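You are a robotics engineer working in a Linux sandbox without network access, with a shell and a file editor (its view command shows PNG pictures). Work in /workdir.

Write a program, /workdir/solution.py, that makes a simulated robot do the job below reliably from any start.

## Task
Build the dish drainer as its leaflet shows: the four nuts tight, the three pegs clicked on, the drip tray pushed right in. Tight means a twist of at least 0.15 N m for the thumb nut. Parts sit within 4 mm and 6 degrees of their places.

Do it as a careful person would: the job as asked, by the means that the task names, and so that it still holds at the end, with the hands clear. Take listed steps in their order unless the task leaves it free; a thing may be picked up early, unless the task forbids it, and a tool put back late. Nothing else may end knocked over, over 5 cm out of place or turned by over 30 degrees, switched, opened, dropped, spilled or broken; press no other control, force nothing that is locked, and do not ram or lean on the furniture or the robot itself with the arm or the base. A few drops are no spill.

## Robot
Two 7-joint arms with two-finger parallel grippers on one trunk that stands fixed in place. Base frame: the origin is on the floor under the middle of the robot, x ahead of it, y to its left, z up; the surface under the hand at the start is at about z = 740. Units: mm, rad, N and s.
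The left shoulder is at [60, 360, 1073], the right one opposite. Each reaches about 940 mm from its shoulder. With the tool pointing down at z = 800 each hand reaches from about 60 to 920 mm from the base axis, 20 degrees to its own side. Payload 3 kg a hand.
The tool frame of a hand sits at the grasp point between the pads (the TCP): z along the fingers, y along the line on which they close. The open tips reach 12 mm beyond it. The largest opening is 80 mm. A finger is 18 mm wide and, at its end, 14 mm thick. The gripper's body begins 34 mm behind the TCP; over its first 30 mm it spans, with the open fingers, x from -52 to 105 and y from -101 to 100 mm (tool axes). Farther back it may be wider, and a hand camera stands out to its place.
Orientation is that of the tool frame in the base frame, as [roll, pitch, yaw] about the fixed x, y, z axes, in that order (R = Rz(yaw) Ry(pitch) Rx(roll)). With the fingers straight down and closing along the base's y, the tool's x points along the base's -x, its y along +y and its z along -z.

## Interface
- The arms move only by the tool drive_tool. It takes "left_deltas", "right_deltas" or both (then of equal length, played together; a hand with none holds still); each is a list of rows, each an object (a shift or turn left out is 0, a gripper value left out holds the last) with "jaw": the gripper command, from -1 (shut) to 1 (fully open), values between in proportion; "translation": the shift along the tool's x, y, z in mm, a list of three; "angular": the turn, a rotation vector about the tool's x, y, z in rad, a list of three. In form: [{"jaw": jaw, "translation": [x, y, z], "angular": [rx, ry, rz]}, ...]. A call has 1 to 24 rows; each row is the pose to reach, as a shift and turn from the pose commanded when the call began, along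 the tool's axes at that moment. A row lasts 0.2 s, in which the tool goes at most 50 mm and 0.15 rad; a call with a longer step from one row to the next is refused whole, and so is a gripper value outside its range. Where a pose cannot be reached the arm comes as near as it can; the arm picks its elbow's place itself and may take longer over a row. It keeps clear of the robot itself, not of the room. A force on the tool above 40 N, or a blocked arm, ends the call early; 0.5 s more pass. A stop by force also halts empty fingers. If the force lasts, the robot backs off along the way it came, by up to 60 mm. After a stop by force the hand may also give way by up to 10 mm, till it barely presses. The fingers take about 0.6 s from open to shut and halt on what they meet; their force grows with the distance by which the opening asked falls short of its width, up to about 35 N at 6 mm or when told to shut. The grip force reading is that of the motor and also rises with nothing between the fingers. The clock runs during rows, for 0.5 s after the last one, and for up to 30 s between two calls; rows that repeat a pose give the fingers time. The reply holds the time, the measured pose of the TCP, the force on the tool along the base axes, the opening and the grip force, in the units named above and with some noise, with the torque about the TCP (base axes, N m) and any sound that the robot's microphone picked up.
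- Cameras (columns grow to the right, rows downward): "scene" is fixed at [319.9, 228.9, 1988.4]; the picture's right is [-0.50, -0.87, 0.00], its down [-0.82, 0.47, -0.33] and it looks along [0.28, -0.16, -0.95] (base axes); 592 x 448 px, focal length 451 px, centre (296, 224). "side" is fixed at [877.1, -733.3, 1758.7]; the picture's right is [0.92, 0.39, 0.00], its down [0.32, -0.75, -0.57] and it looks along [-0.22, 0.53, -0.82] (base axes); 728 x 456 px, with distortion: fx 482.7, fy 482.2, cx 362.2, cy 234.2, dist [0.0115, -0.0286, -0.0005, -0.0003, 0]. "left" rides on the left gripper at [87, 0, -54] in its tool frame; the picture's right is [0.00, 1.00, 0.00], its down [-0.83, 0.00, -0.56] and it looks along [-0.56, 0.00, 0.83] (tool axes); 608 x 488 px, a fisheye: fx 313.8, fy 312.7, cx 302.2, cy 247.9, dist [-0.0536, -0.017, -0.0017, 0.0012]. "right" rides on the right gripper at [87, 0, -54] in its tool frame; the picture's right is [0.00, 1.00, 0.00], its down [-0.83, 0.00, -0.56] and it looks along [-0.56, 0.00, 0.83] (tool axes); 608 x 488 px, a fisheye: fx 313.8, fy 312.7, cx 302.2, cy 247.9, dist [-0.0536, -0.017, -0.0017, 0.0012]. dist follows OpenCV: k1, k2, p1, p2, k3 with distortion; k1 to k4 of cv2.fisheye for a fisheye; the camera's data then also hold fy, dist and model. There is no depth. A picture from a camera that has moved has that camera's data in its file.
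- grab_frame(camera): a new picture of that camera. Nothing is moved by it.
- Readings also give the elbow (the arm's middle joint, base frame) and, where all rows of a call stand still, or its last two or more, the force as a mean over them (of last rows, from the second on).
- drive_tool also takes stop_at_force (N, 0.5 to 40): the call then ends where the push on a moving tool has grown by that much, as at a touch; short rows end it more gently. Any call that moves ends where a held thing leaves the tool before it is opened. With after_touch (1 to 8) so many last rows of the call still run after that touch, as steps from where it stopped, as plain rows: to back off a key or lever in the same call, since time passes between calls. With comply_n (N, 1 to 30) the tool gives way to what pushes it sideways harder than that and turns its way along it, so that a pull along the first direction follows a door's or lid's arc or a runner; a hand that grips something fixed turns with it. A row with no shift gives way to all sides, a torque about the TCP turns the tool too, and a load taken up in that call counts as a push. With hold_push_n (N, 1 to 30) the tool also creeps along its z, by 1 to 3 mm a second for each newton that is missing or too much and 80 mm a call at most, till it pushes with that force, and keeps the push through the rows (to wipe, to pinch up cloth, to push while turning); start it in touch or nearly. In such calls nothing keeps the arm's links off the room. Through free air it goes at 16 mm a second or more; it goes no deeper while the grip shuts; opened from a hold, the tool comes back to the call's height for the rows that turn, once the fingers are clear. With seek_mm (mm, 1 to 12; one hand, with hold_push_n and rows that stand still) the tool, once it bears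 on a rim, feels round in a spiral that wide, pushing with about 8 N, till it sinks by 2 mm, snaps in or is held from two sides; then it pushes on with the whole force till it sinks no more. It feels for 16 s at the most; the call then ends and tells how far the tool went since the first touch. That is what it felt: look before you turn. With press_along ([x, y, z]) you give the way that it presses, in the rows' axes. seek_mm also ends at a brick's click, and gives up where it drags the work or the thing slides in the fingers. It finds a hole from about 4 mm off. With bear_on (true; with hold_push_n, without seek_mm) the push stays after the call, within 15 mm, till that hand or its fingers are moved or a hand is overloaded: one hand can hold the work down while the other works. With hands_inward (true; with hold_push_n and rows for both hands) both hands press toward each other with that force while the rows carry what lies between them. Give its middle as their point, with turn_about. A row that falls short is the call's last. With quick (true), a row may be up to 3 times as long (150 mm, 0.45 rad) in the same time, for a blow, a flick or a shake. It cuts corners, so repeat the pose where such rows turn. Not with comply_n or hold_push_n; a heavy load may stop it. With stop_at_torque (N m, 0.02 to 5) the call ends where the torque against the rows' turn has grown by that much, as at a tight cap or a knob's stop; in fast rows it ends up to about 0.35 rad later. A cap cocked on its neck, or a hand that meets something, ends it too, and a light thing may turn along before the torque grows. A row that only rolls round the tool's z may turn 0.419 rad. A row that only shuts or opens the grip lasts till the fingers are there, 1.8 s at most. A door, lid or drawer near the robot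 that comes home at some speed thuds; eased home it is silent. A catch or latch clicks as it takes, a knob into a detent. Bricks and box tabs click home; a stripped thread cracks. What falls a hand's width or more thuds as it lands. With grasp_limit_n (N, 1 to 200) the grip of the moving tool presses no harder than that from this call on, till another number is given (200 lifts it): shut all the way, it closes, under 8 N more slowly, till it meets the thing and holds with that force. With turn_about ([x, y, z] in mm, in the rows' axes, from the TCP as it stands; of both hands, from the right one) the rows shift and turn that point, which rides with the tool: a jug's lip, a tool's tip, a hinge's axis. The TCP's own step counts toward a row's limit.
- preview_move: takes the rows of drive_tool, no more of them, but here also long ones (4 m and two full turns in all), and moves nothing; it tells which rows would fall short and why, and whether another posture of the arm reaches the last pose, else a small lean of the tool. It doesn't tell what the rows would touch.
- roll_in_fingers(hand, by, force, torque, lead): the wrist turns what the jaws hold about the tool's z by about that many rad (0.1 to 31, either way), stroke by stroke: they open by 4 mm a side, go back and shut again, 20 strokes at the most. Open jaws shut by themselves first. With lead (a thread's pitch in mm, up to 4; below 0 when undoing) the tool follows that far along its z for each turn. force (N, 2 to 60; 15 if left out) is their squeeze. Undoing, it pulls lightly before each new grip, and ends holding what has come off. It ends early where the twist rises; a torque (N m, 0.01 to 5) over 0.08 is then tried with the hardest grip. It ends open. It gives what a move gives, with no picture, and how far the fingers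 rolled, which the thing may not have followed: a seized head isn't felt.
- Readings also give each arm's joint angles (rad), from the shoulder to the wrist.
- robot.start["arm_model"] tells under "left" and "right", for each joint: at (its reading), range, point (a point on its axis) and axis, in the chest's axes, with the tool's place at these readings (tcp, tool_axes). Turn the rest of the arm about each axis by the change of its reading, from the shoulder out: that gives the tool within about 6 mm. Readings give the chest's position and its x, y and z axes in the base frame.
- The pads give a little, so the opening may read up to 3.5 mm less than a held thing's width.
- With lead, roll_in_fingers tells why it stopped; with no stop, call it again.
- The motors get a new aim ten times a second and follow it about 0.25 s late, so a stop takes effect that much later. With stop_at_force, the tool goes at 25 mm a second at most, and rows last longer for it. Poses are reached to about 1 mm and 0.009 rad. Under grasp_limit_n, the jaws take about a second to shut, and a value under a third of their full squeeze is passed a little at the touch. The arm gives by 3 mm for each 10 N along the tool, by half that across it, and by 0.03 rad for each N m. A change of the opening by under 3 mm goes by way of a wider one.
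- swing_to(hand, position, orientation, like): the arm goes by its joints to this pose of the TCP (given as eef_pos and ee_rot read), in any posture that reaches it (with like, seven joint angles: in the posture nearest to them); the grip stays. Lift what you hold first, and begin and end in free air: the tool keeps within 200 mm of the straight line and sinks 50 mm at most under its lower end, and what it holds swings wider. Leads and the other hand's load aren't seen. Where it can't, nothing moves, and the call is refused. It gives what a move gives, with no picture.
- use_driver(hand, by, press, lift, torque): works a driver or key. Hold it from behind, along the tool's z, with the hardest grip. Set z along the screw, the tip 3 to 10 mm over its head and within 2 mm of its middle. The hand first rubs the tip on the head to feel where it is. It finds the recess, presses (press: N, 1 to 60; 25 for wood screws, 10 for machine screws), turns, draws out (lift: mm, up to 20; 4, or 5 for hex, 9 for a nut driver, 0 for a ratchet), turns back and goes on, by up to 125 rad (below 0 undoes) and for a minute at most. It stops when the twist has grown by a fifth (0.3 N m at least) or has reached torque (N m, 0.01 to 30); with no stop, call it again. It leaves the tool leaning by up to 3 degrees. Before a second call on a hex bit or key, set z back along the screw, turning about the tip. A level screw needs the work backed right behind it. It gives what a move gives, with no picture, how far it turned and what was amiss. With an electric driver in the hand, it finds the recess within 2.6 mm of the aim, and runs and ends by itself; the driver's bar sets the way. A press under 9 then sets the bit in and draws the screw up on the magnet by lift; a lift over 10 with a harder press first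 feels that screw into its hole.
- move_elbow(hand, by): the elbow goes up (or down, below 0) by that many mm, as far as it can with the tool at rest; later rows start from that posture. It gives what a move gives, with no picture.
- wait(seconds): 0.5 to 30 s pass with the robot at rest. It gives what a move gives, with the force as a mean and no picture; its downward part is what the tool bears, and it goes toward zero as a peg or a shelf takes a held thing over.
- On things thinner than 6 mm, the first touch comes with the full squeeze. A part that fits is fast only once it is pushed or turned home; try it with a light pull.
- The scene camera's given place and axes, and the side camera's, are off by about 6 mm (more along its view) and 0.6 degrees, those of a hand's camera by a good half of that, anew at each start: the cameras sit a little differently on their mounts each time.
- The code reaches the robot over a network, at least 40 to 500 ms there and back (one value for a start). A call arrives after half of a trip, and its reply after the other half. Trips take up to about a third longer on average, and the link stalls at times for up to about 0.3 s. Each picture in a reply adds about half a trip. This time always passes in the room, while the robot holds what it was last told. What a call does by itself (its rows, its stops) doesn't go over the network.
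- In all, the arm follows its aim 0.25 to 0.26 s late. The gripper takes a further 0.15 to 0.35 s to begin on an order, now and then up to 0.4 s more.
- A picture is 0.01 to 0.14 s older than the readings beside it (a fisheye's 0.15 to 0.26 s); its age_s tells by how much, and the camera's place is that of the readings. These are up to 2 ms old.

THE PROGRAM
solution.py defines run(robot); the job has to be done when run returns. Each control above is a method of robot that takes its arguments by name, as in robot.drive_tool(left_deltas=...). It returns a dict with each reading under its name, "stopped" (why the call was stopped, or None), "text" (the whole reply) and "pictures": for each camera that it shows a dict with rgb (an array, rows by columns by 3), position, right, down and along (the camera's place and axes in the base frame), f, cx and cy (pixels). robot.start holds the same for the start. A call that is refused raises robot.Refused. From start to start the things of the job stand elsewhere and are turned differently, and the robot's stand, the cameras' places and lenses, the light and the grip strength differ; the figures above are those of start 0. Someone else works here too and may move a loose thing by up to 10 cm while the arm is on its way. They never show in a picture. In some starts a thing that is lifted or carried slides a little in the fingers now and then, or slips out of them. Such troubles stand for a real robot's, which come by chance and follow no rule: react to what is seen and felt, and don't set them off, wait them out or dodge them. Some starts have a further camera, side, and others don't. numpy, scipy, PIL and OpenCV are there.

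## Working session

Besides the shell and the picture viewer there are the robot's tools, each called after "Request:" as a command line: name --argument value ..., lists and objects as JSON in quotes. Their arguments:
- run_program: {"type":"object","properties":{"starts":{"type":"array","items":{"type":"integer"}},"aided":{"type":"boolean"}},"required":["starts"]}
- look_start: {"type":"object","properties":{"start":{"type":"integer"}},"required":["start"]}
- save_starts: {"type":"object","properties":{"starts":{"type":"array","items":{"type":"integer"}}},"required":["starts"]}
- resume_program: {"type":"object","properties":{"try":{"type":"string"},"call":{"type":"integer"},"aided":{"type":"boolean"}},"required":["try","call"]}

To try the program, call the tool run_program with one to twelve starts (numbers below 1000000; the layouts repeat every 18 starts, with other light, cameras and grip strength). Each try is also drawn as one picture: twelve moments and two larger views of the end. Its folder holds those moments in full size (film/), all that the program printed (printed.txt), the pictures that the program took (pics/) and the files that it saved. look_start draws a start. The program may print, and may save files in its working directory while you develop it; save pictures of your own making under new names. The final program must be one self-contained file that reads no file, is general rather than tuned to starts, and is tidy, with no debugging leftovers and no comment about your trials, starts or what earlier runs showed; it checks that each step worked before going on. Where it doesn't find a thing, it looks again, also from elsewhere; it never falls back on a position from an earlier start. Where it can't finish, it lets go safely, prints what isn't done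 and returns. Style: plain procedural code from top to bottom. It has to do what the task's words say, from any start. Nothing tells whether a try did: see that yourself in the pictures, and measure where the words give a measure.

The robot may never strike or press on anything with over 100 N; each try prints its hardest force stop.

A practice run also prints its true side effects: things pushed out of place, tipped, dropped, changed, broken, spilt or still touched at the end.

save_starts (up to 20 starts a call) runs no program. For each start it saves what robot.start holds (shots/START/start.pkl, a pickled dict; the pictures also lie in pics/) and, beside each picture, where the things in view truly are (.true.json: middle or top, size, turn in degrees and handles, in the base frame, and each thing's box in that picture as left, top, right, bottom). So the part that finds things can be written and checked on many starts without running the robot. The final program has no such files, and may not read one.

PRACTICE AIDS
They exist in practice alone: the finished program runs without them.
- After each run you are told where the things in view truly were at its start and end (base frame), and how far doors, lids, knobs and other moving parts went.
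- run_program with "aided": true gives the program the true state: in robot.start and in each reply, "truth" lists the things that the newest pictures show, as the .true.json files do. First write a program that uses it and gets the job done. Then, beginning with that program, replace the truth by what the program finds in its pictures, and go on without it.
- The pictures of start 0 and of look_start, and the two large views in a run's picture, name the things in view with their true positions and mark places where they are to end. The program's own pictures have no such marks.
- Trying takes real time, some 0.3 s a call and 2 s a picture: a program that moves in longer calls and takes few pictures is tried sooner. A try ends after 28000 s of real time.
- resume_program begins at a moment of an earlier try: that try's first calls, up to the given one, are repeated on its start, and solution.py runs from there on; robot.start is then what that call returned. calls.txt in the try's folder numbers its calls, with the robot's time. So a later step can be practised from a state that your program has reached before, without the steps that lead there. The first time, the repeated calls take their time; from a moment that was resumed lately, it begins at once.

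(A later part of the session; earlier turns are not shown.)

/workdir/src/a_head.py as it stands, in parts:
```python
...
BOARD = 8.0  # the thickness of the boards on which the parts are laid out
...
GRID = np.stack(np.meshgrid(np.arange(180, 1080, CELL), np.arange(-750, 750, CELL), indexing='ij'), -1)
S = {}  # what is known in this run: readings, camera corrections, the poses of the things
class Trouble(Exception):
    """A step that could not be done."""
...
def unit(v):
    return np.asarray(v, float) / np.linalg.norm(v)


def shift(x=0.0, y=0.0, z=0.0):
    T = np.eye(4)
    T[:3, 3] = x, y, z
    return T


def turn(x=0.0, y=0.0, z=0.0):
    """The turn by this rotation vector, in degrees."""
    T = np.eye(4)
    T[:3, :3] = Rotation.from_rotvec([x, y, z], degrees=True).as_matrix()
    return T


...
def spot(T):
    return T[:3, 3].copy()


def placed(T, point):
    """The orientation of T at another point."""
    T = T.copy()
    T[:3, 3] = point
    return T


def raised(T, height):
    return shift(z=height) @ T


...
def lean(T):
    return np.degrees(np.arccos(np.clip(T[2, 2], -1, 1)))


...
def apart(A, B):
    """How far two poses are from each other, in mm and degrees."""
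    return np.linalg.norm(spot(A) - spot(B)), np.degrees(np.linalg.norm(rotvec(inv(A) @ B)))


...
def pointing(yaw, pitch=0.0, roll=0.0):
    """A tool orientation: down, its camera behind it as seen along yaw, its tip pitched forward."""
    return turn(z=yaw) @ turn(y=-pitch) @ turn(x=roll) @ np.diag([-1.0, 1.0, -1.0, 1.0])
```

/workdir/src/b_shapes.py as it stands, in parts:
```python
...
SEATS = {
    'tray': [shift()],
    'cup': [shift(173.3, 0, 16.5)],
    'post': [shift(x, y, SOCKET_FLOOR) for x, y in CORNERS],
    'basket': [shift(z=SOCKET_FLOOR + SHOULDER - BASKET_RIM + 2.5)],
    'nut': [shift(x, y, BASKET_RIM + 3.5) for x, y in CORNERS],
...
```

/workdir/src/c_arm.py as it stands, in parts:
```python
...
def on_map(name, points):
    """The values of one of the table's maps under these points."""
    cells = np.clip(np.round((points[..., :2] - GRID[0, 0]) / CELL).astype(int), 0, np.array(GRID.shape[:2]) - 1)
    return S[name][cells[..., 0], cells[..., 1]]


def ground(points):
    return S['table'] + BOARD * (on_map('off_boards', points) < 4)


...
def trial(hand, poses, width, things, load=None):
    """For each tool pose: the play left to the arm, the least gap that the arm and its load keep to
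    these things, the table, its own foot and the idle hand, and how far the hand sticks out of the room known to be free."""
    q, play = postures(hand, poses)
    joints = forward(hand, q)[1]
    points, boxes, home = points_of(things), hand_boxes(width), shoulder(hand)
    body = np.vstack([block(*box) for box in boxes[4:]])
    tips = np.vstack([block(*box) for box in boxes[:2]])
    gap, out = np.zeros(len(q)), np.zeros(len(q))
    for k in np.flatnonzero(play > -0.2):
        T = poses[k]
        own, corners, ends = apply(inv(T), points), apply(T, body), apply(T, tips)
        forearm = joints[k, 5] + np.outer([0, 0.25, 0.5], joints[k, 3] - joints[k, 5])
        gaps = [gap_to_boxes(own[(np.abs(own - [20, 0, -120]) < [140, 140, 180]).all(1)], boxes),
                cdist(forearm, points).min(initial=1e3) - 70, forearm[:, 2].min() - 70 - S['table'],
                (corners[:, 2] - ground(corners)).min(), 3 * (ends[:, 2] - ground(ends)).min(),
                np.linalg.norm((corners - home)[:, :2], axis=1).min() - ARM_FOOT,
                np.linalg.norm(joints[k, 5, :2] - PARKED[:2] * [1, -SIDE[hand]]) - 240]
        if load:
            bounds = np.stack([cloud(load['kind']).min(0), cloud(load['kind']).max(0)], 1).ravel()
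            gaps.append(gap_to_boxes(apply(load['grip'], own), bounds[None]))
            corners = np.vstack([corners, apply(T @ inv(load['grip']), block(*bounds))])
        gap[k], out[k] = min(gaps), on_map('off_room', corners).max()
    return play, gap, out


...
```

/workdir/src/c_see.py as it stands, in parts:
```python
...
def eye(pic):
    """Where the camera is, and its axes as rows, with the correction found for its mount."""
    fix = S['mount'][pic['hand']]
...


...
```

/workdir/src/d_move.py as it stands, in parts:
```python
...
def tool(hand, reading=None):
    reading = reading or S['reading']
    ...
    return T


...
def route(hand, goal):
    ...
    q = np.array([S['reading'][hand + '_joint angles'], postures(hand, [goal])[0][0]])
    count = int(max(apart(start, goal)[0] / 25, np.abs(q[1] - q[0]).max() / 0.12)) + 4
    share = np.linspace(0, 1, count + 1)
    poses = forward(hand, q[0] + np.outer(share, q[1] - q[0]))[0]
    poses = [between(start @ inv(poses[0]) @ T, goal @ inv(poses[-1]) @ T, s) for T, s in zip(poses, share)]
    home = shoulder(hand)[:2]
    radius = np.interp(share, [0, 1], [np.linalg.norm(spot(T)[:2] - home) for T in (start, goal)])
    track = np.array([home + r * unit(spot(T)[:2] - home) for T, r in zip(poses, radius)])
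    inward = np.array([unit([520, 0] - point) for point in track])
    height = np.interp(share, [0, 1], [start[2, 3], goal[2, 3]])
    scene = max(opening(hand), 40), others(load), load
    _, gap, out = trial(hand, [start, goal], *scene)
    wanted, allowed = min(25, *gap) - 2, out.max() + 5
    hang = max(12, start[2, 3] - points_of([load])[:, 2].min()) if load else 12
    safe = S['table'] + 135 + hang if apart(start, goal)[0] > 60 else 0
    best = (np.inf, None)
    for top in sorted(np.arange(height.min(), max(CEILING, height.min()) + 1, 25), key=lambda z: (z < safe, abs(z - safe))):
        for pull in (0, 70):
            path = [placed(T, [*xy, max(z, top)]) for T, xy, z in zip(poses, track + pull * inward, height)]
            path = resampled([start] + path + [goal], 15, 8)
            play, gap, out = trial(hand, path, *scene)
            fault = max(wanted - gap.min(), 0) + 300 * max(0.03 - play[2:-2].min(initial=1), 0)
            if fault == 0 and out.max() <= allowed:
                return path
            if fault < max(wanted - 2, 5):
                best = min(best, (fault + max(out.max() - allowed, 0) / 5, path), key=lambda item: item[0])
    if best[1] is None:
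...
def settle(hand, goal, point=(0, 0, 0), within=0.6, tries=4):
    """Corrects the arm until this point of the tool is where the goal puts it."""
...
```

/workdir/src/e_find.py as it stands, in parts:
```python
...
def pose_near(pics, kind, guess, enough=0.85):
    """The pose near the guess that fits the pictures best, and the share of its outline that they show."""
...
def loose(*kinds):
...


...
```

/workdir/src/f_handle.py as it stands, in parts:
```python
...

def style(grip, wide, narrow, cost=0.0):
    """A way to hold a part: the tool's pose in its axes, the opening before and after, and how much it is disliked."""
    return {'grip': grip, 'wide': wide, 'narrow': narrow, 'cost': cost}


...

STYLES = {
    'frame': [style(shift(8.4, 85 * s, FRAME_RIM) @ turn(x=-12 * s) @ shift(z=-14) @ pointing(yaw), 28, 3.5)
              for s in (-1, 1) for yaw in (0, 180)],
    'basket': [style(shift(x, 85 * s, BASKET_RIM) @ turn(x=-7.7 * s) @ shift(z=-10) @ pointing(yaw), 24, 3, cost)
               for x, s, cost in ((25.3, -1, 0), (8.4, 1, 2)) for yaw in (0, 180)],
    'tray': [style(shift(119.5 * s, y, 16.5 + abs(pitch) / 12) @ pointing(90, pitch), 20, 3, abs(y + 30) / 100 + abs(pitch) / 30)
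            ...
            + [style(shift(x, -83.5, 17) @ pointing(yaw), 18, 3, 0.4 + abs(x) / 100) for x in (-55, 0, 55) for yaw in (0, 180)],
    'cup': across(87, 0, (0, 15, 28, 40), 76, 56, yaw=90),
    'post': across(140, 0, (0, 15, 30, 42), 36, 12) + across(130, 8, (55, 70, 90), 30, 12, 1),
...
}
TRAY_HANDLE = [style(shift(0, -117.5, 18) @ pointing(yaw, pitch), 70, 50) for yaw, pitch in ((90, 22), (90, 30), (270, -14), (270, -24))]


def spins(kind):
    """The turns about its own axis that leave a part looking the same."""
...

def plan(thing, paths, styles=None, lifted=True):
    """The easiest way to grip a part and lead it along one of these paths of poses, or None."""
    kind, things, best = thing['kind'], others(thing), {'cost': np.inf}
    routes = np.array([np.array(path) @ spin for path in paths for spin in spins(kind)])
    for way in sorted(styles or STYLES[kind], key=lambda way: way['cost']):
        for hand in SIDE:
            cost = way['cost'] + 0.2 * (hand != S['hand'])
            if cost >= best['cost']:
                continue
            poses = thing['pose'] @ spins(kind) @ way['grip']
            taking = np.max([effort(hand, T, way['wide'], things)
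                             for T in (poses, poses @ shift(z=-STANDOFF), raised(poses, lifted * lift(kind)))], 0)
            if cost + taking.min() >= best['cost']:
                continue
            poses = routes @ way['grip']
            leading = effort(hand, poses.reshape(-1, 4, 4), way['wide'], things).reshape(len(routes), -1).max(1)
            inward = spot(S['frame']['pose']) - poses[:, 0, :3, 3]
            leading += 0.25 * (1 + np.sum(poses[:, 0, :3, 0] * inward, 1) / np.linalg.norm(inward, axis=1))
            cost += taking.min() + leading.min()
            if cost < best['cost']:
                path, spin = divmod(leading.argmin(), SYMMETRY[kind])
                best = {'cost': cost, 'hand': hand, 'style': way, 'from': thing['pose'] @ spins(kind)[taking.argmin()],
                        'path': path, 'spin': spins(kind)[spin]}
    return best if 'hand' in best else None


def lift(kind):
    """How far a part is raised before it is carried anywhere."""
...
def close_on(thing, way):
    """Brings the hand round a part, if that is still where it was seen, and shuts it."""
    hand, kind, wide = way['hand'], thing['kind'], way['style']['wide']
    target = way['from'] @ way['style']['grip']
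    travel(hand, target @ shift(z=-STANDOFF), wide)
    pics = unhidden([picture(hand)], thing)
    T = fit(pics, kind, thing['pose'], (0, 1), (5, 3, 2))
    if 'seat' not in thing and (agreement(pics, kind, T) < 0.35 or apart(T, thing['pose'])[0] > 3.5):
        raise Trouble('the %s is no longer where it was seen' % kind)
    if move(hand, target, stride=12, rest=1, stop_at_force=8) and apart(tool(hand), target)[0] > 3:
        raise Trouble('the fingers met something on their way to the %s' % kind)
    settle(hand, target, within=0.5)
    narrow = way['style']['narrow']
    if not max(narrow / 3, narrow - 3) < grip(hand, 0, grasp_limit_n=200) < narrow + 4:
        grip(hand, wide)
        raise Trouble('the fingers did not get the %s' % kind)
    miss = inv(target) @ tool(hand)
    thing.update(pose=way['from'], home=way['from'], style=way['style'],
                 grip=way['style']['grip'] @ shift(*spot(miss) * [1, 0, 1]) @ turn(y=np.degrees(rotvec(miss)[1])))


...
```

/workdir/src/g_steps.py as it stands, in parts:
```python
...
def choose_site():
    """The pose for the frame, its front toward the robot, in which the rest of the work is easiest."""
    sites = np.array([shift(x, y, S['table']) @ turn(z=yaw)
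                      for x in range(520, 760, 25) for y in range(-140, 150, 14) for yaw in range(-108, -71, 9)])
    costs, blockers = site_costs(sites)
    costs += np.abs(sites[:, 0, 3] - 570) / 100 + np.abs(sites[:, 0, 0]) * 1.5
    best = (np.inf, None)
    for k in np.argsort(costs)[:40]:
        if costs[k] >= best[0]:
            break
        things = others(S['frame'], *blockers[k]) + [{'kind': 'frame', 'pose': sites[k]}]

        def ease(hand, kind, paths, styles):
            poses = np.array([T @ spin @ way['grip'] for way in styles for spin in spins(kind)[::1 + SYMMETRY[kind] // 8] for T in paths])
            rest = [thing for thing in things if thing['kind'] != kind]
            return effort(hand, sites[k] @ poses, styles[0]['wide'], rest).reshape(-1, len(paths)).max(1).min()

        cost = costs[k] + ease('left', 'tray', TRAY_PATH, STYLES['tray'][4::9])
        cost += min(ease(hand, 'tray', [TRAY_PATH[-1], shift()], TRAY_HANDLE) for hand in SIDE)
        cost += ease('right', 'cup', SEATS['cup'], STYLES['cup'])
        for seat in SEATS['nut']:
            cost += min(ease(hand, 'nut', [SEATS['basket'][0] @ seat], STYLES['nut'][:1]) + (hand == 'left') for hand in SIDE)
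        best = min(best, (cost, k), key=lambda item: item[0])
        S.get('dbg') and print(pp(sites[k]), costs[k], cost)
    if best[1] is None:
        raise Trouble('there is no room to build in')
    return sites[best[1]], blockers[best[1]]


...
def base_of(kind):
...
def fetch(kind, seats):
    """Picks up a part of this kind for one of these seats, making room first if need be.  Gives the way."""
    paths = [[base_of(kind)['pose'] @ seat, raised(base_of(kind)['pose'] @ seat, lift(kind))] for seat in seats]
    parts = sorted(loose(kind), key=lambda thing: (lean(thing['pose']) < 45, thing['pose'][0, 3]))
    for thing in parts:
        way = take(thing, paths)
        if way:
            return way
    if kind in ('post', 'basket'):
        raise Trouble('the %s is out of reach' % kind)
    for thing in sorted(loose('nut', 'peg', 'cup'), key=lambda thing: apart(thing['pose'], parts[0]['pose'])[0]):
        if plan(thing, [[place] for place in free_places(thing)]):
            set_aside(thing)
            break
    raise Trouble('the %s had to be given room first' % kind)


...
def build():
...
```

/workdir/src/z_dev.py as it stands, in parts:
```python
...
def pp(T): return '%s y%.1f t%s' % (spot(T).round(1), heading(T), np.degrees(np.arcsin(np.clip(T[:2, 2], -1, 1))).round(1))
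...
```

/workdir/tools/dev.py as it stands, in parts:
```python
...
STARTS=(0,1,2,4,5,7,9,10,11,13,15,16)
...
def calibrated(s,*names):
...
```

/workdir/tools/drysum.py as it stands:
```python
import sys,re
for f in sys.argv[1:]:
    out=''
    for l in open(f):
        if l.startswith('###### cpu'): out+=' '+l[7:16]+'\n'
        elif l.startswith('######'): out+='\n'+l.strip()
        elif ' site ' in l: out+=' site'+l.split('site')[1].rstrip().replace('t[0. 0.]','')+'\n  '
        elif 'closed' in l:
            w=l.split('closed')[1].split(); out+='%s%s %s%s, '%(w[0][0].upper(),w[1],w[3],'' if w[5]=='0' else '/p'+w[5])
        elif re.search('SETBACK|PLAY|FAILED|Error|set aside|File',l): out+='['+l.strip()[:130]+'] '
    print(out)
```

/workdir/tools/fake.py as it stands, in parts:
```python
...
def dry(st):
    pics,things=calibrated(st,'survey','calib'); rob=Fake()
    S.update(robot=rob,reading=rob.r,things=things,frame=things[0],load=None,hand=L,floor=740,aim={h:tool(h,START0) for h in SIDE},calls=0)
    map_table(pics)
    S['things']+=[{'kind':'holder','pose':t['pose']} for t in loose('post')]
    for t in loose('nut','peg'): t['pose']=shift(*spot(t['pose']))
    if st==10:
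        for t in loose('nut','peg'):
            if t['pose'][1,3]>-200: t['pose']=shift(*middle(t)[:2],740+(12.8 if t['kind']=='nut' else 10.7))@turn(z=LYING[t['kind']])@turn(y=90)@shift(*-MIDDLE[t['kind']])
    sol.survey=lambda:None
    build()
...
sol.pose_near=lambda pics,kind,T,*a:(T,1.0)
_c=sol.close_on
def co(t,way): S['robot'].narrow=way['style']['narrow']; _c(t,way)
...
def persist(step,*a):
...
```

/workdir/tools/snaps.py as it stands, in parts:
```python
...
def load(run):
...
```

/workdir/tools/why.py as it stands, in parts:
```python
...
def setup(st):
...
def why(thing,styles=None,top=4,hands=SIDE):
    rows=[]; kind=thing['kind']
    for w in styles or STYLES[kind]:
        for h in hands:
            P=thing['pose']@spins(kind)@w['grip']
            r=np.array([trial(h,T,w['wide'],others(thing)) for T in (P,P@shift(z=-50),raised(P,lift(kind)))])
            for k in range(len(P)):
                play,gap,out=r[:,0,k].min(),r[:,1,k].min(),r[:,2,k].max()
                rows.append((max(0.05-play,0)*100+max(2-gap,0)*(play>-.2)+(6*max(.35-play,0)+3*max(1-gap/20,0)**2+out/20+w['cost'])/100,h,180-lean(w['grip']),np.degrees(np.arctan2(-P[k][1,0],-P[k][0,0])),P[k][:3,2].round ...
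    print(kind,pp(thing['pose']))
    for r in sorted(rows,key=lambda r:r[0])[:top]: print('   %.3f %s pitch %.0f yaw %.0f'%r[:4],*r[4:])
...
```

```bash
cd /workdir; python3 - <<'E'
p='src/c_arm.py'; s=open(p).read()
s=s.replace('''def ground(points):
    return S['table'] + BOARD * (on_map('off_boards', points) < 4)
''','''def ground(points, margin=0):
    """The height of the table, or of a board that is within the margin, under these points."""
    return S['table'] + BOARD * (on_map('off_boards', points) < margin)
''')
s=s.replace("(corners[:, 2] - ground(corners)).min(), 3 * (ends[:, 2] - ground(ends)).min(),","(corners[:, 2] - ground(corners, 20)).min(), 5 * (ends[:, 2] - ground(ends, -8)).min(),")
open(p,'w').write(s)

p='src/d_move.py'; s=open(p).read()
s=s.replace('''    inward = np.array([unit([520, 0] - point) for point in track])
''','''    aside = np.outer(np.sin(np.pi * share) ** 0.7, unit((track[-1] - track[0] + 1e-6)[::-1] * [1, -1]))
''')
s=s.replace('''        for pull in (0, 70):
            path = [placed(T, [*xy, max(z, top)]) for T, xy, z in zip(poses, track + pull * inward, height)]''','''        for detour in (0, 70, -70, 140, -140):
            path = [placed(T, [*xy, max(z, top)]) for T, xy, z in zip(poses, track + detour * aside, height)]''')
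open(p,'w').write(s)

p='src/f_handle.py'; s=open(p).read()
i=s.index('def style('); j=s.index("STYLES = {")
s=s[:i]+'''def style(grip, wide, narrow, cost=0.0, roll=0):
    """A way to hold a part: the tool's pose in its axes, the opening before and after, and how much it
    is disliked.  With a roll the hand comes askew, and the part swings into line as the fingers shut."""
    return {'grip': grip, 'reach': grip @ turn(x=roll), 'wide': wide, 'narrow': narrow, 'cost': cost + abs(roll) / 12}


def across(point, back, pitches, wide, narrow, cost=0.0, yaws=(0,), rolls=(0,)):
    """Grips at a point of an upright part, pitched either way, with the tool so far back from there."""
    return [style(shift(*point) @ pointing(yaw, pitch) @ shift(z=-back), wide, narrow, cost + abs(pitch) / 40, roll)
            for pitch in np.union1d(pitches, np.negative(pitches)) for yaw in yaws for roll in rolls]


'''+s[j:]
i=s.index("    'cup': across("); j=s.index("}\nTRAY_HANDLE")
s=s[:i]+'''    'cup': [way for y in (0, -20, 20) for way in across((0, y, 88), 0, (0, 12, 25, 38), 76, 56, abs(y) / 50, (90,))]
           + [way for x in (0, -11, 11) for way in across((x, 41, 93), 0, (0, 25), 22, 2, 2, (0, 180), (0, -14, 14))],
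    'post': across((0, 0, 140), 0, (0, 15, 28, 40), 36, 12) + across((0, 0, 130), 8, (55, 70, 90), 30, 12, 1),
    'peg': across((0, 0, 44), 0, (0, 15, 30), 34, 12) + across((0, 0, 14), 6, (65, 75, 90), 38, 21, 1),
    'nut': across((0, 0, 8.5), 6, (0,), 42, 25) + across((0, 0, 8.5), 6, (15, 30, 45, 60, 75, 90), 40, 25, 1.5)
           + across((0, 0, 8.5), 10, (0, 15, 30, 45), 40, 25, 1.8),
'''+s[j:]
s=s.replace("poses = thing['pose'] @ spins(kind) @ way['grip']","poses = thing['pose'] @ spins(kind) @ way['reach']")
s=s.replace("target = way['from'] @ way['style']['grip']","target = way['from'] @ way['style']['reach']")
s=s.replace("apart(tool(hand), target)[0] > 3:\n        raise Trouble('the fingers met something on their way to the %s' % kind)\n    settle(hand, target, within=0.5)","apart(tool(hand), target)[0] > 6:\n        raise Trouble('the fingers met something on their way to the %s' % kind)\n    if not S['reading']['stopped']:\n        settle(hand, target, within=0.5)")
open(p,'w').write(s)
p='src/g_steps.py'; s=open(p).read()
s=s.replace("""[[base_of(kind)['pose'] @ seat, raised(base_of(kind)['pose'] @ seat, lift(kind))] for seat in seats]""","""[[raised(base_of(kind)['pose'] @ seat, z) for z in (4 * (kind == 'nut'), lift(kind))] for seat in seats]""")
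s=s.replace("ease('right', 'cup', SEATS['cup'], STYLES['cup'])","ease('right', 'cup', SEATS['cup'], STYLES['cup'][:7])")
open(p,'w').write(s)
E
sed -i "s/@w\['grip'\]/@w['reach']/" tools/why.py
./mk.sh /tmp/m0.py; cat > /tmp/t4.py <<'E'
import sys; sys.path.insert(0,'/workdir/tools')
from dev import *
out={}
for st in STARTS:
    pics,things=calibrated(st,'close'); S.update(things=things,off_boards=np.full(GRID.shape[:2],50.)); out[st]=[]
    for tag in sorted({p['name'][4:] for p in pics}):
        pp_=[p for p in pics if p['name'][4:]==tag]; kind=tag.split('_')[1]
        if kind=='post': continue
        aimpt=np.mean([eye(p)[0]+eye(p)[1][2]*(eye(p)[0][2]-760)/-eye(p)[1][2][2] for p in pp_],0)
        k=min((k for k,t in enumerate(things) if t['kind']==kind),key=lambda k:np.linalg.norm(spot(things[k]['pose'])[:2]-aimpt[:2]))
        g=things[k]['pose'] if kind=='cup' else shift(*spot(things[k]['pose']))
        t=time.time(); T,a=pose_near(pp_,kind,g); print(st,tag,pp(g)[:22],'->',pp(T),'%.2f %.1fs'%(a,time.time()-t)); out[st].append((k,T))
pickle.dump(out,open('tools/fine.pkl','wb'))
E
python3 /tmp/t4.py
```

```text
0 close0_cup [ 637. -522.  740.] y- -> [ 635.5 -512.1  745. ] y-84.3 t[  1.1 -11.3] 0.96 0.1s
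0 close2_nut [ 489. -345.  740.] y0 -> [ 488.6 -345.1  740. ] y0.0 t[0. 0.] 1.00 0.1s
1 close1_nut [ 331. -300.  740.] y0 -> [ 330.7 -299.5  740. ] y0.0 t[0. 0.] 0.92 0.1s
2 close0_cup [ 937. -462.  748.] y7 -> [ 938.5 -461.4  746.4] y72.9 t[-0.6 -0.2] 0.99 0.1s
2 close1_nut [ 486. -351.  740.] y0 -> [ 486.1 -351.2  740. ] y0.0 t[0. 0.] 0.99 0.1s
4 close0_nut [ 353. -311.  737.] y0 -> [ 358.  -311.2  747.4] y-140.6 t[-35.    0.3] 0.88 2.4s
4 close1_cup [ 889. -438.  740.] y1 -> [ 888.7 -437.9  739.9] y135.8 t[0.2 0.2] 0.98 0.1s
4 close2_nut [ 344. -201.  740.] y0 -> [ 344.7 -201.3  740. ] y0.0 t[0. 0.] 0.94 0.1s
5 close0_nut [ 287. -390.  738.] y0 -> [ 290.9 -390.5  746. ] y135.1 t[-28.2   1.2] 0.69 2.3s
5 close1_cup [ 846. -327.  740.] y1 -> [ 846.  -327.3  739.1] y127.3 t[-0.   0.1] 0.94 0.1s
7 close0_nut [ 299. -148.  740.] y0 -> [ 303.  -148.5  746.9] y-4.6 t[-24.7   4.1] 0.90 0.1s
7 close1_cup [851. -31. 740.] y-1.0 -> [850.4 -31.4 740.7] y-0.6 t[-0.3 -0. ] 1.00 0.1s
7 close2_nut [ 284. -253.  740.] y0 -> [ 284.3 -252.5  740. ] y0.0 t[0. 0.] 0.86 0.1s
9 close0_nut [ 307. -353.  739.] y0 -> [ 312.  -352.4  746.3] y126.2 t[-27.   -0.1] 0.88 2.2s
9 close2_nut [ 282. -205.  740.] y0 -> [ 281.9 -204.4  740. ] y0.0 t[0. 0.] 1.00 0.1s
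10 close0_nut [ 294. -202.  740.] y0 -> [ 303.4 -202.2  752.9] y-170.8 t[-89.8   0.2] 0.67 2.2s
10 close1_peg [447. -78. 734.] y0.0  -> [ 447.4 -108.4  752.9] y13.5 t[ 1.1 82.1] 0.91 1.1s
11 close0_cup [ 795. -521.  748.] y6 -> [ 795.8 -520.4  746.7] y65.8 t[-0.2 -0. ] 0.87 0.1s
11 close1_nut [ 337. -350.  740.] y0 -> [ 338.3 -350.4  740. ] y0.0 t[0. 0.] 0.82 1.5s
13 close1_nut [ 271. -261.  740.] y0 -> [ 270.4 -261.6  740. ] y0.0 t[0. 0.] 0.81 1.7s
15 close0_cup [ 893. -305.  740.] y- -> [ 885.6 -305.6  746. ] y-87.7 t[8.3 0.3] 0.97 0.1s
15 close1_nut [ 389. -297.  740.] y0 -> [ 390.1 -296.9  740. ] y0.0 t[0. 0.] 0.79 1.7s
16 close1_nut [ 340. -473.  740.] y0 -> [ 339.9 -473.5  740. ] y0.0 t[0. 0.] 0.74 1.4s
```

```bash
cd /workdir; python3 - <<'E'
p='tools/fake.py'; s=open(p).read()
i=s.index("    if st==10:"); j=s.index("    sol.survey=")
s=s[:i]+"    for k,T in pickle.load(open('tools/fine.pkl','rb'))[st]: things[k]['pose']=T\n"+s[j:]
s=s.replace("    build()\n","    sol.persist(place_frame); fast=os.environ.get('ONLY')\n    sol.place_frame=lambda:None\n    build()\n")
# cheap views
s=s.replace("_c=sol.close_on","sol.views=lambda *a,**k:[None]\n_c=sol.close_on")
open(p,'w').write(s)
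p='tools/why.py'; s=open(p).read()
s=s.replace("def why","    for k,T in pickle.load(open('tools/fine.pkl','rb'))[st]: things[k]['pose']=T\ndef why")
open(p,'w').write(s)
E
export OMP_NUM_THREADS=1 OPENBLAS_NUM_THREADS=1
(timeout 570 python3 -u tools/fake.py 2 4 5 7 0 > /tmp/dry_a.txt 2>&1 &  timeout 570 python3 -u tools/fake.py 10 9 15 16 13 > /tmp/dry_b.txt 2>&1; wait); python3 tools/drysum.py /tmp/dry_a.txt /tmp/dry_b.txt
```

```text
###### 2 site [670. -14. 740.] y-90.0  ['nut', 'peg']
  [0.0 #0  set aside nut] Rnut 1.7, [27.4 #10  set aside peg] Rpeg 0.0, Rframe 0.3/p12, Rtray 0.0, Rtray 0.8/p14, Rcup 7.1, Rpost 1.5/p40, Rpost 0.4/p15, Rpost 1.6/p40, Rpost 0.7/p28, Lbasket 0.5/p8, Rnut 1.4, Rnut 1.2, Rnut 1.2, Rnut 5.5/p30, Lnut 1.3, Rpeg 0.3, Rpeg 0.1, Rpeg 0.1,  cpu 119.7

###### 4 site [620.   0. 740.] y-90.0  []
  Lframe 0.3/p12, Rtray 0.2, Rtray 0.8/p14, Rcup 6.4/p25, Rpost 1.4, Rpost 0.1, Rpost 0.8, Rpost 0.8/p28, Lbasket 0.5/p8, Lnut 1.2, Lnut 4.4/p30, Lnut 1.1, Rnut 4.8, Rnut 2.2, Rpeg 0.3, Rpeg 0.1, Rpeg 0.1,  cpu 106.4

###### 5 site [570. -14. 740.] y-90.0  ['nut']
  [0.0 #0  set aside nut] Rnut 1.6, Rframe 0.3/p12, Rtray 0.9/p18, Rtray 0.8/p14, Rcup 6.6, Rpost 1.4, Rpost 0.1, Rpost 0.8, Rpost 0.2, Lbasket 0.5/p8, Lnut 3.7/p30, Rnut 1.4, Rnut 5.0/p60, Rnut 1.2, Rnut 2.9, Rnut 1.2, Rpeg 0.4, Rpeg 0.3, Rpeg 0.1,  cpu 125.6

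###### 7 site [570.  98. 740.] y-90.0  []
  Lframe 0.1/p12, Ltray 1.3, Rtray 1.0/p14, Lcup 6.8/p25, Lpost 1.5/p40, Rpost 0.3, Rpost 0.6, Rpost 0.2, Lbasket 0.5/p8, Lnut 2.2, Lnut 4.0/p30, Lnut 1.2, Rnut 8.0/p30, Rnut 1.2, Lnut 1.3, Rpeg 1.1/p30, Rpeg 0.1, Rpeg 0.1,  cpu 116.8

###### 0 site [670.  28. 740.] y-90.0  ['nut']
  [0.0 #0  set aside nut] Rnut 1.0, Rframe 0.2/p12, Ltray 0.2, Ltray 0.8/p14, Rcup 4.1/p25, Rpost 1.5/p40, Rpost 0.4/p15, Rpost 1.7/p28, Rpost 1.5/p40, Lbasket 0.5/p8, Rnut 1.4, Rnut 5.4, Rnut 1.2, Rnut 3.8/p30, Lnut 1.3, Rpeg 0.3, Rpeg 0.1, Rpeg 0.1,  cpu 93.08


###### 10 site [595. 126. 740.] y-90.0  ['peg']
  [0.0 #0  set aside peg] [SETBACK the peg cannot be moved to a free place]  site [595. 126. 740.] y-90.0  ['peg']
  [0.0 #0  set aside peg] [SETBACK the peg cannot be moved to a free place]  site [595. 126. 740.] y-90.0  ['peg']
  [0.0 #0  set aside peg] [SETBACK the peg cannot be moved to a free place] [FAILED 10]  cpu 50.76

###### 9 site [645.  42. 740.] y-99.0  []
  Lframe 0.2/p12, Ltray 1.6/p18, Ltray 0.9/p14, Lcup 0.3, Rpost 1.6, Rpost 0.1, Rpost 0.5, Rpost 2.3/p40, Lbasket 0.5/p8, Lnut 1.2, Rnut 5.4/p45, Rnut 1.1, Lnut 1.4, Rnut 10.1/p30, Lnut 2.2, Rpeg 0.7/p15, Rpeg 0.5/p15, Rpeg 0.1,  cpu 109.3

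###### 15 site [570.  42. 740.] y-90.0  []
  Rframe 0.3/p12, Ltray 0.3, Rtray 1.0/p14, [99.2 #32  set aside peg] Rpeg 0.0, [SETBACK the cup had to be given room first] [125.6 #42  set aside peg] Rpeg 0.0, [SETBACK the cup had to be given room first] [149.4 #52  set aside peg] Rpeg 0.0, [SETBACK the cup had to be given room first] [FAILED 15]  cpu 88.73

###### 16 site [595. -84. 740.] y-81.0  ['nut', 'peg']
  [0.0 #0  set aside nut] Rnut 2.0, [31.7 #11  set aside peg] Rpeg 0.2, Rframe 0.2/p12, Ltray 0.2, Ltray 0.6/p24, Rcup 7.2, Rpost 1.4, Rpost 0.1, Rpost 0.6, Rpost 0.2, Lbasket 0.5/p8, Rnut 3.8/p15, Rnut 1.2, Rnut 2.1, Rnut 1.8, Rnut 1.4, Rpeg 0.1, Rpeg 0.1, Rpeg 0.1,  cpu 100.4

###### 13 site [520.  56. 740.] y-90.0  ['peg']
  [0.0 #0  set aside peg] Rpeg 0.2, Rframe 0.2/p12, Ltray 1.8/p18, Rtray 1.0/p14, Rcup 1.2/p12, Rpost 1.4, Rpost 0.1, Rpost 0.8, Rpost 0.6/p15, Lbasket 0.5/p8, Lnut 1.2, Rnut 8.3/p30, Rnut 1.2, Lnut 1.4, Lnut 1.9, Lpeg 0.1, Rpeg 0.7/p15, Rpeg 0.1,  cpu 109.5
```

```bash
cd /workdir; cat > /tmp/t5.py <<'E'
import sys; sys.path.insert(0,'/workdir/tools')
from why import *
setup(15); why(loose('cup')[0],top=6,hands=[R]); print([pp(t['pose']) for t in loose('post')])
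setup(2); why(loose('cup')[0],top=3,hands=[R])
setup(10)
for t in loose('peg','nut'):
    print(t['kind'],pp(t['pose']),lean(t['pose']))
    if lean(t['pose'])>45: why(t,top=4)
E
python3 /tmp/t5.py
```

```text
cup [ 885.6 -305.6  746. ] y-87.7 t[8.3 0.3]
   1.808 right pitch 25 yaw -178 [ 0.29  0.01 -0.96] [[0.24, 0.42, 0.28], [0.99, 0.27, 24.79], [78.0, 63.0, 78.0]]
   2.042 right pitch 25 yaw 2 [ 0.29  0.01 -0.96] [[0.44, 0.55, 0.46], [0.0, 0.06, 21.7], [3.0, 0.0, 3.0]]
   2.055 right pitch 25 yaw 2 [ 0.29  0.01 -0.96] [[0.24, 0.42, 0.28], [0.0, 13.21, 15.82], [24.0, 9.0, 24.0]]
   2.063 right pitch 38 yaw -178 [ 0.5   0.02 -0.87] [[0.53, 0.53, 0.53], [0.0, 0.0, 7.24], [39.0, 12.0, 39.0]]
   2.069 right pitch 25 yaw -178 [ 0.29  0.01 -0.96] [[0.44, 0.54, 0.46], [0.0, 0.0, 21.38], [57.0, 42.0, 57.0]]
   2.085 right pitch 0 yaw -88 [ 0.1  0.  -1. ] [[0.32, 0.37, 0.31], [0.0, 0.0, 10.04], [42.0, 39.0, 42.0]]
['[ 739. -245.  748.] y-90.0 t[0. 0.]', '[ 739. -335.  748.] y-90.0 t[0. 0.]', '[ 819. -245.  748.] y-90.0 t[0. 0.]', '[ 819. -335.  748.] y-90.0 t[0. 0.]']
cup [ 938.5 -461.4  746.4] y72.9 t[-0.6 -0.2]
   0.070 right pitch 0 yaw 73 [ 0.24 -0.07 -0.97] [[0.14, 0.32, 0.17], [9.39, 22.49, 35.55], [36.0, 30.0, 36.0]]
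   0.074 right pitch 0 yaw 73 [ 0.24 -0.07 -0.97] [[0.11, 0.3, 0.14], [5.4, 12.75, 26.27], [24.0, 21.0, 24.0]]
   0.085 right pitch 25 yaw 73 [ 0.36  0.32 -0.87] [[0.22, 0.4, 0.26], [12.08, 36.53, 29.52], [54.0, 69.0, 54.0]]
nut [415. -83. 740.] y0.0 t[0. 0.] 0.0
nut [ 303.4 -202.2  752.9] y-170.8 t[-89.8   0.2] 90.04594418290681
nut [ 303.4 -202.2  752.9] y-170.8 t[-89.8   0.2]
   0.038 left pitch 90 yaw -0 [ 0.   0.1 -1. ] [[0.54, 0.54, 0.54], [17.37, 51.89, 56.61], [0.0, 0.0, 0.0]]
   0.038 left pitch 90 yaw 180 [ 0.   0.1 -1. ] [[0.54, 0.54, 0.54], [17.37, 51.88, 56.6], [0.0, 0.0, 0.0]]
   0.042 left pitch 45 yaw 174 [ 0.71  0.07 -0.7 ] [[0.3, 0.37, 0.36], [8.54, 44.12, 53.96], [0.0, 0.0, 0.0]]
   0.047 left pitch 75 yaw -2 [ 0.26  0.09 -0.96] [[0.46, 0.49, 0.49], [6.8, 69.14, 69.89], [0.0, 0.0, 0.0]]
nut [ 389. -253.  748.] y0.0 t[0. 0.] 0.0
nut [ 332. -385.  748.] y0.0 t[0. 0.] 0.0
peg [ 447.4 -108.4  752.9] y13.5 t[ 1.1 82.1] 97.7783406167328
peg [ 447.4 -108.4  752.9] y13.5 t[ 1.1 82.1]
   2.056 right pitch 65 yaw 89 [-0.   -0.54 -0.84] [[0.52, 0.53, 0.53], [0.0, 9.51, 17.01], [0.0, 0.0, 0.0]]
   2.059 right pitch 75 yaw 89 [-0.   -0.39 -0.92] [[0.51, 0.53, 0.53], [0.0, 17.79, 25.57], [0.0, 0.0, 0.0]]
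   2.059 left pitch 75 yaw 89 [-0.   -0.39 -0.92] [[0.34, 0.4, 0.42], [0.0, 17.79, 25.57], [0.0, 0.0, 0.0]]
   2.062 left pitch 75 yaw -91 [-0.   -0.39 -0.92] [[0.3, 0.36, 0.36], [0.0, 17.79, 25.57], [0.0, 0.0, 0.0]]
peg [ 456. -205.  748.] y0.0 t[0. 0.] 0.0
peg [ 422. -336.  748.] y0.0 t[0. 0.] 0.0
```

```bash
cd /workdir && ls && ls src tools && wc -l src/*.py && cat mk.sh
```

```text
mk.sh
pics
runs
shots
solution.py
src
src_v0
start0
tools
view
src:
0_base0.py
a_head.py
b_shapes.py
c_arm.py
c_see.py
d_move.py
e_find.py
f_handle.py
fit.py
g_steps.py
z_dev.py

tools:
ba.py
dev.py
drysum.py
fake.py
fine.pkl
geo.py
layouts.pkl
mont.py
mounts.pkl
shape.py
snaps.py
why.py
   56 src/0_base0.py
  105 src/a_head.py
   92 src/b_shapes.py
  126 src/c_arm.py
  201 src/c_see.py
  198 src/d_move.py
  289 src/e_find.py
  217 src/f_handle.py
   77 src/fit.py
  323 src/g_steps.py
   75 src/z_dev.py
 1759 total
#!/bin/bash
cat src/[a-y]_*.py src/z_dev.py ${1:-/tmp/m.py} > solution.py; python3 -c "import solution"
```

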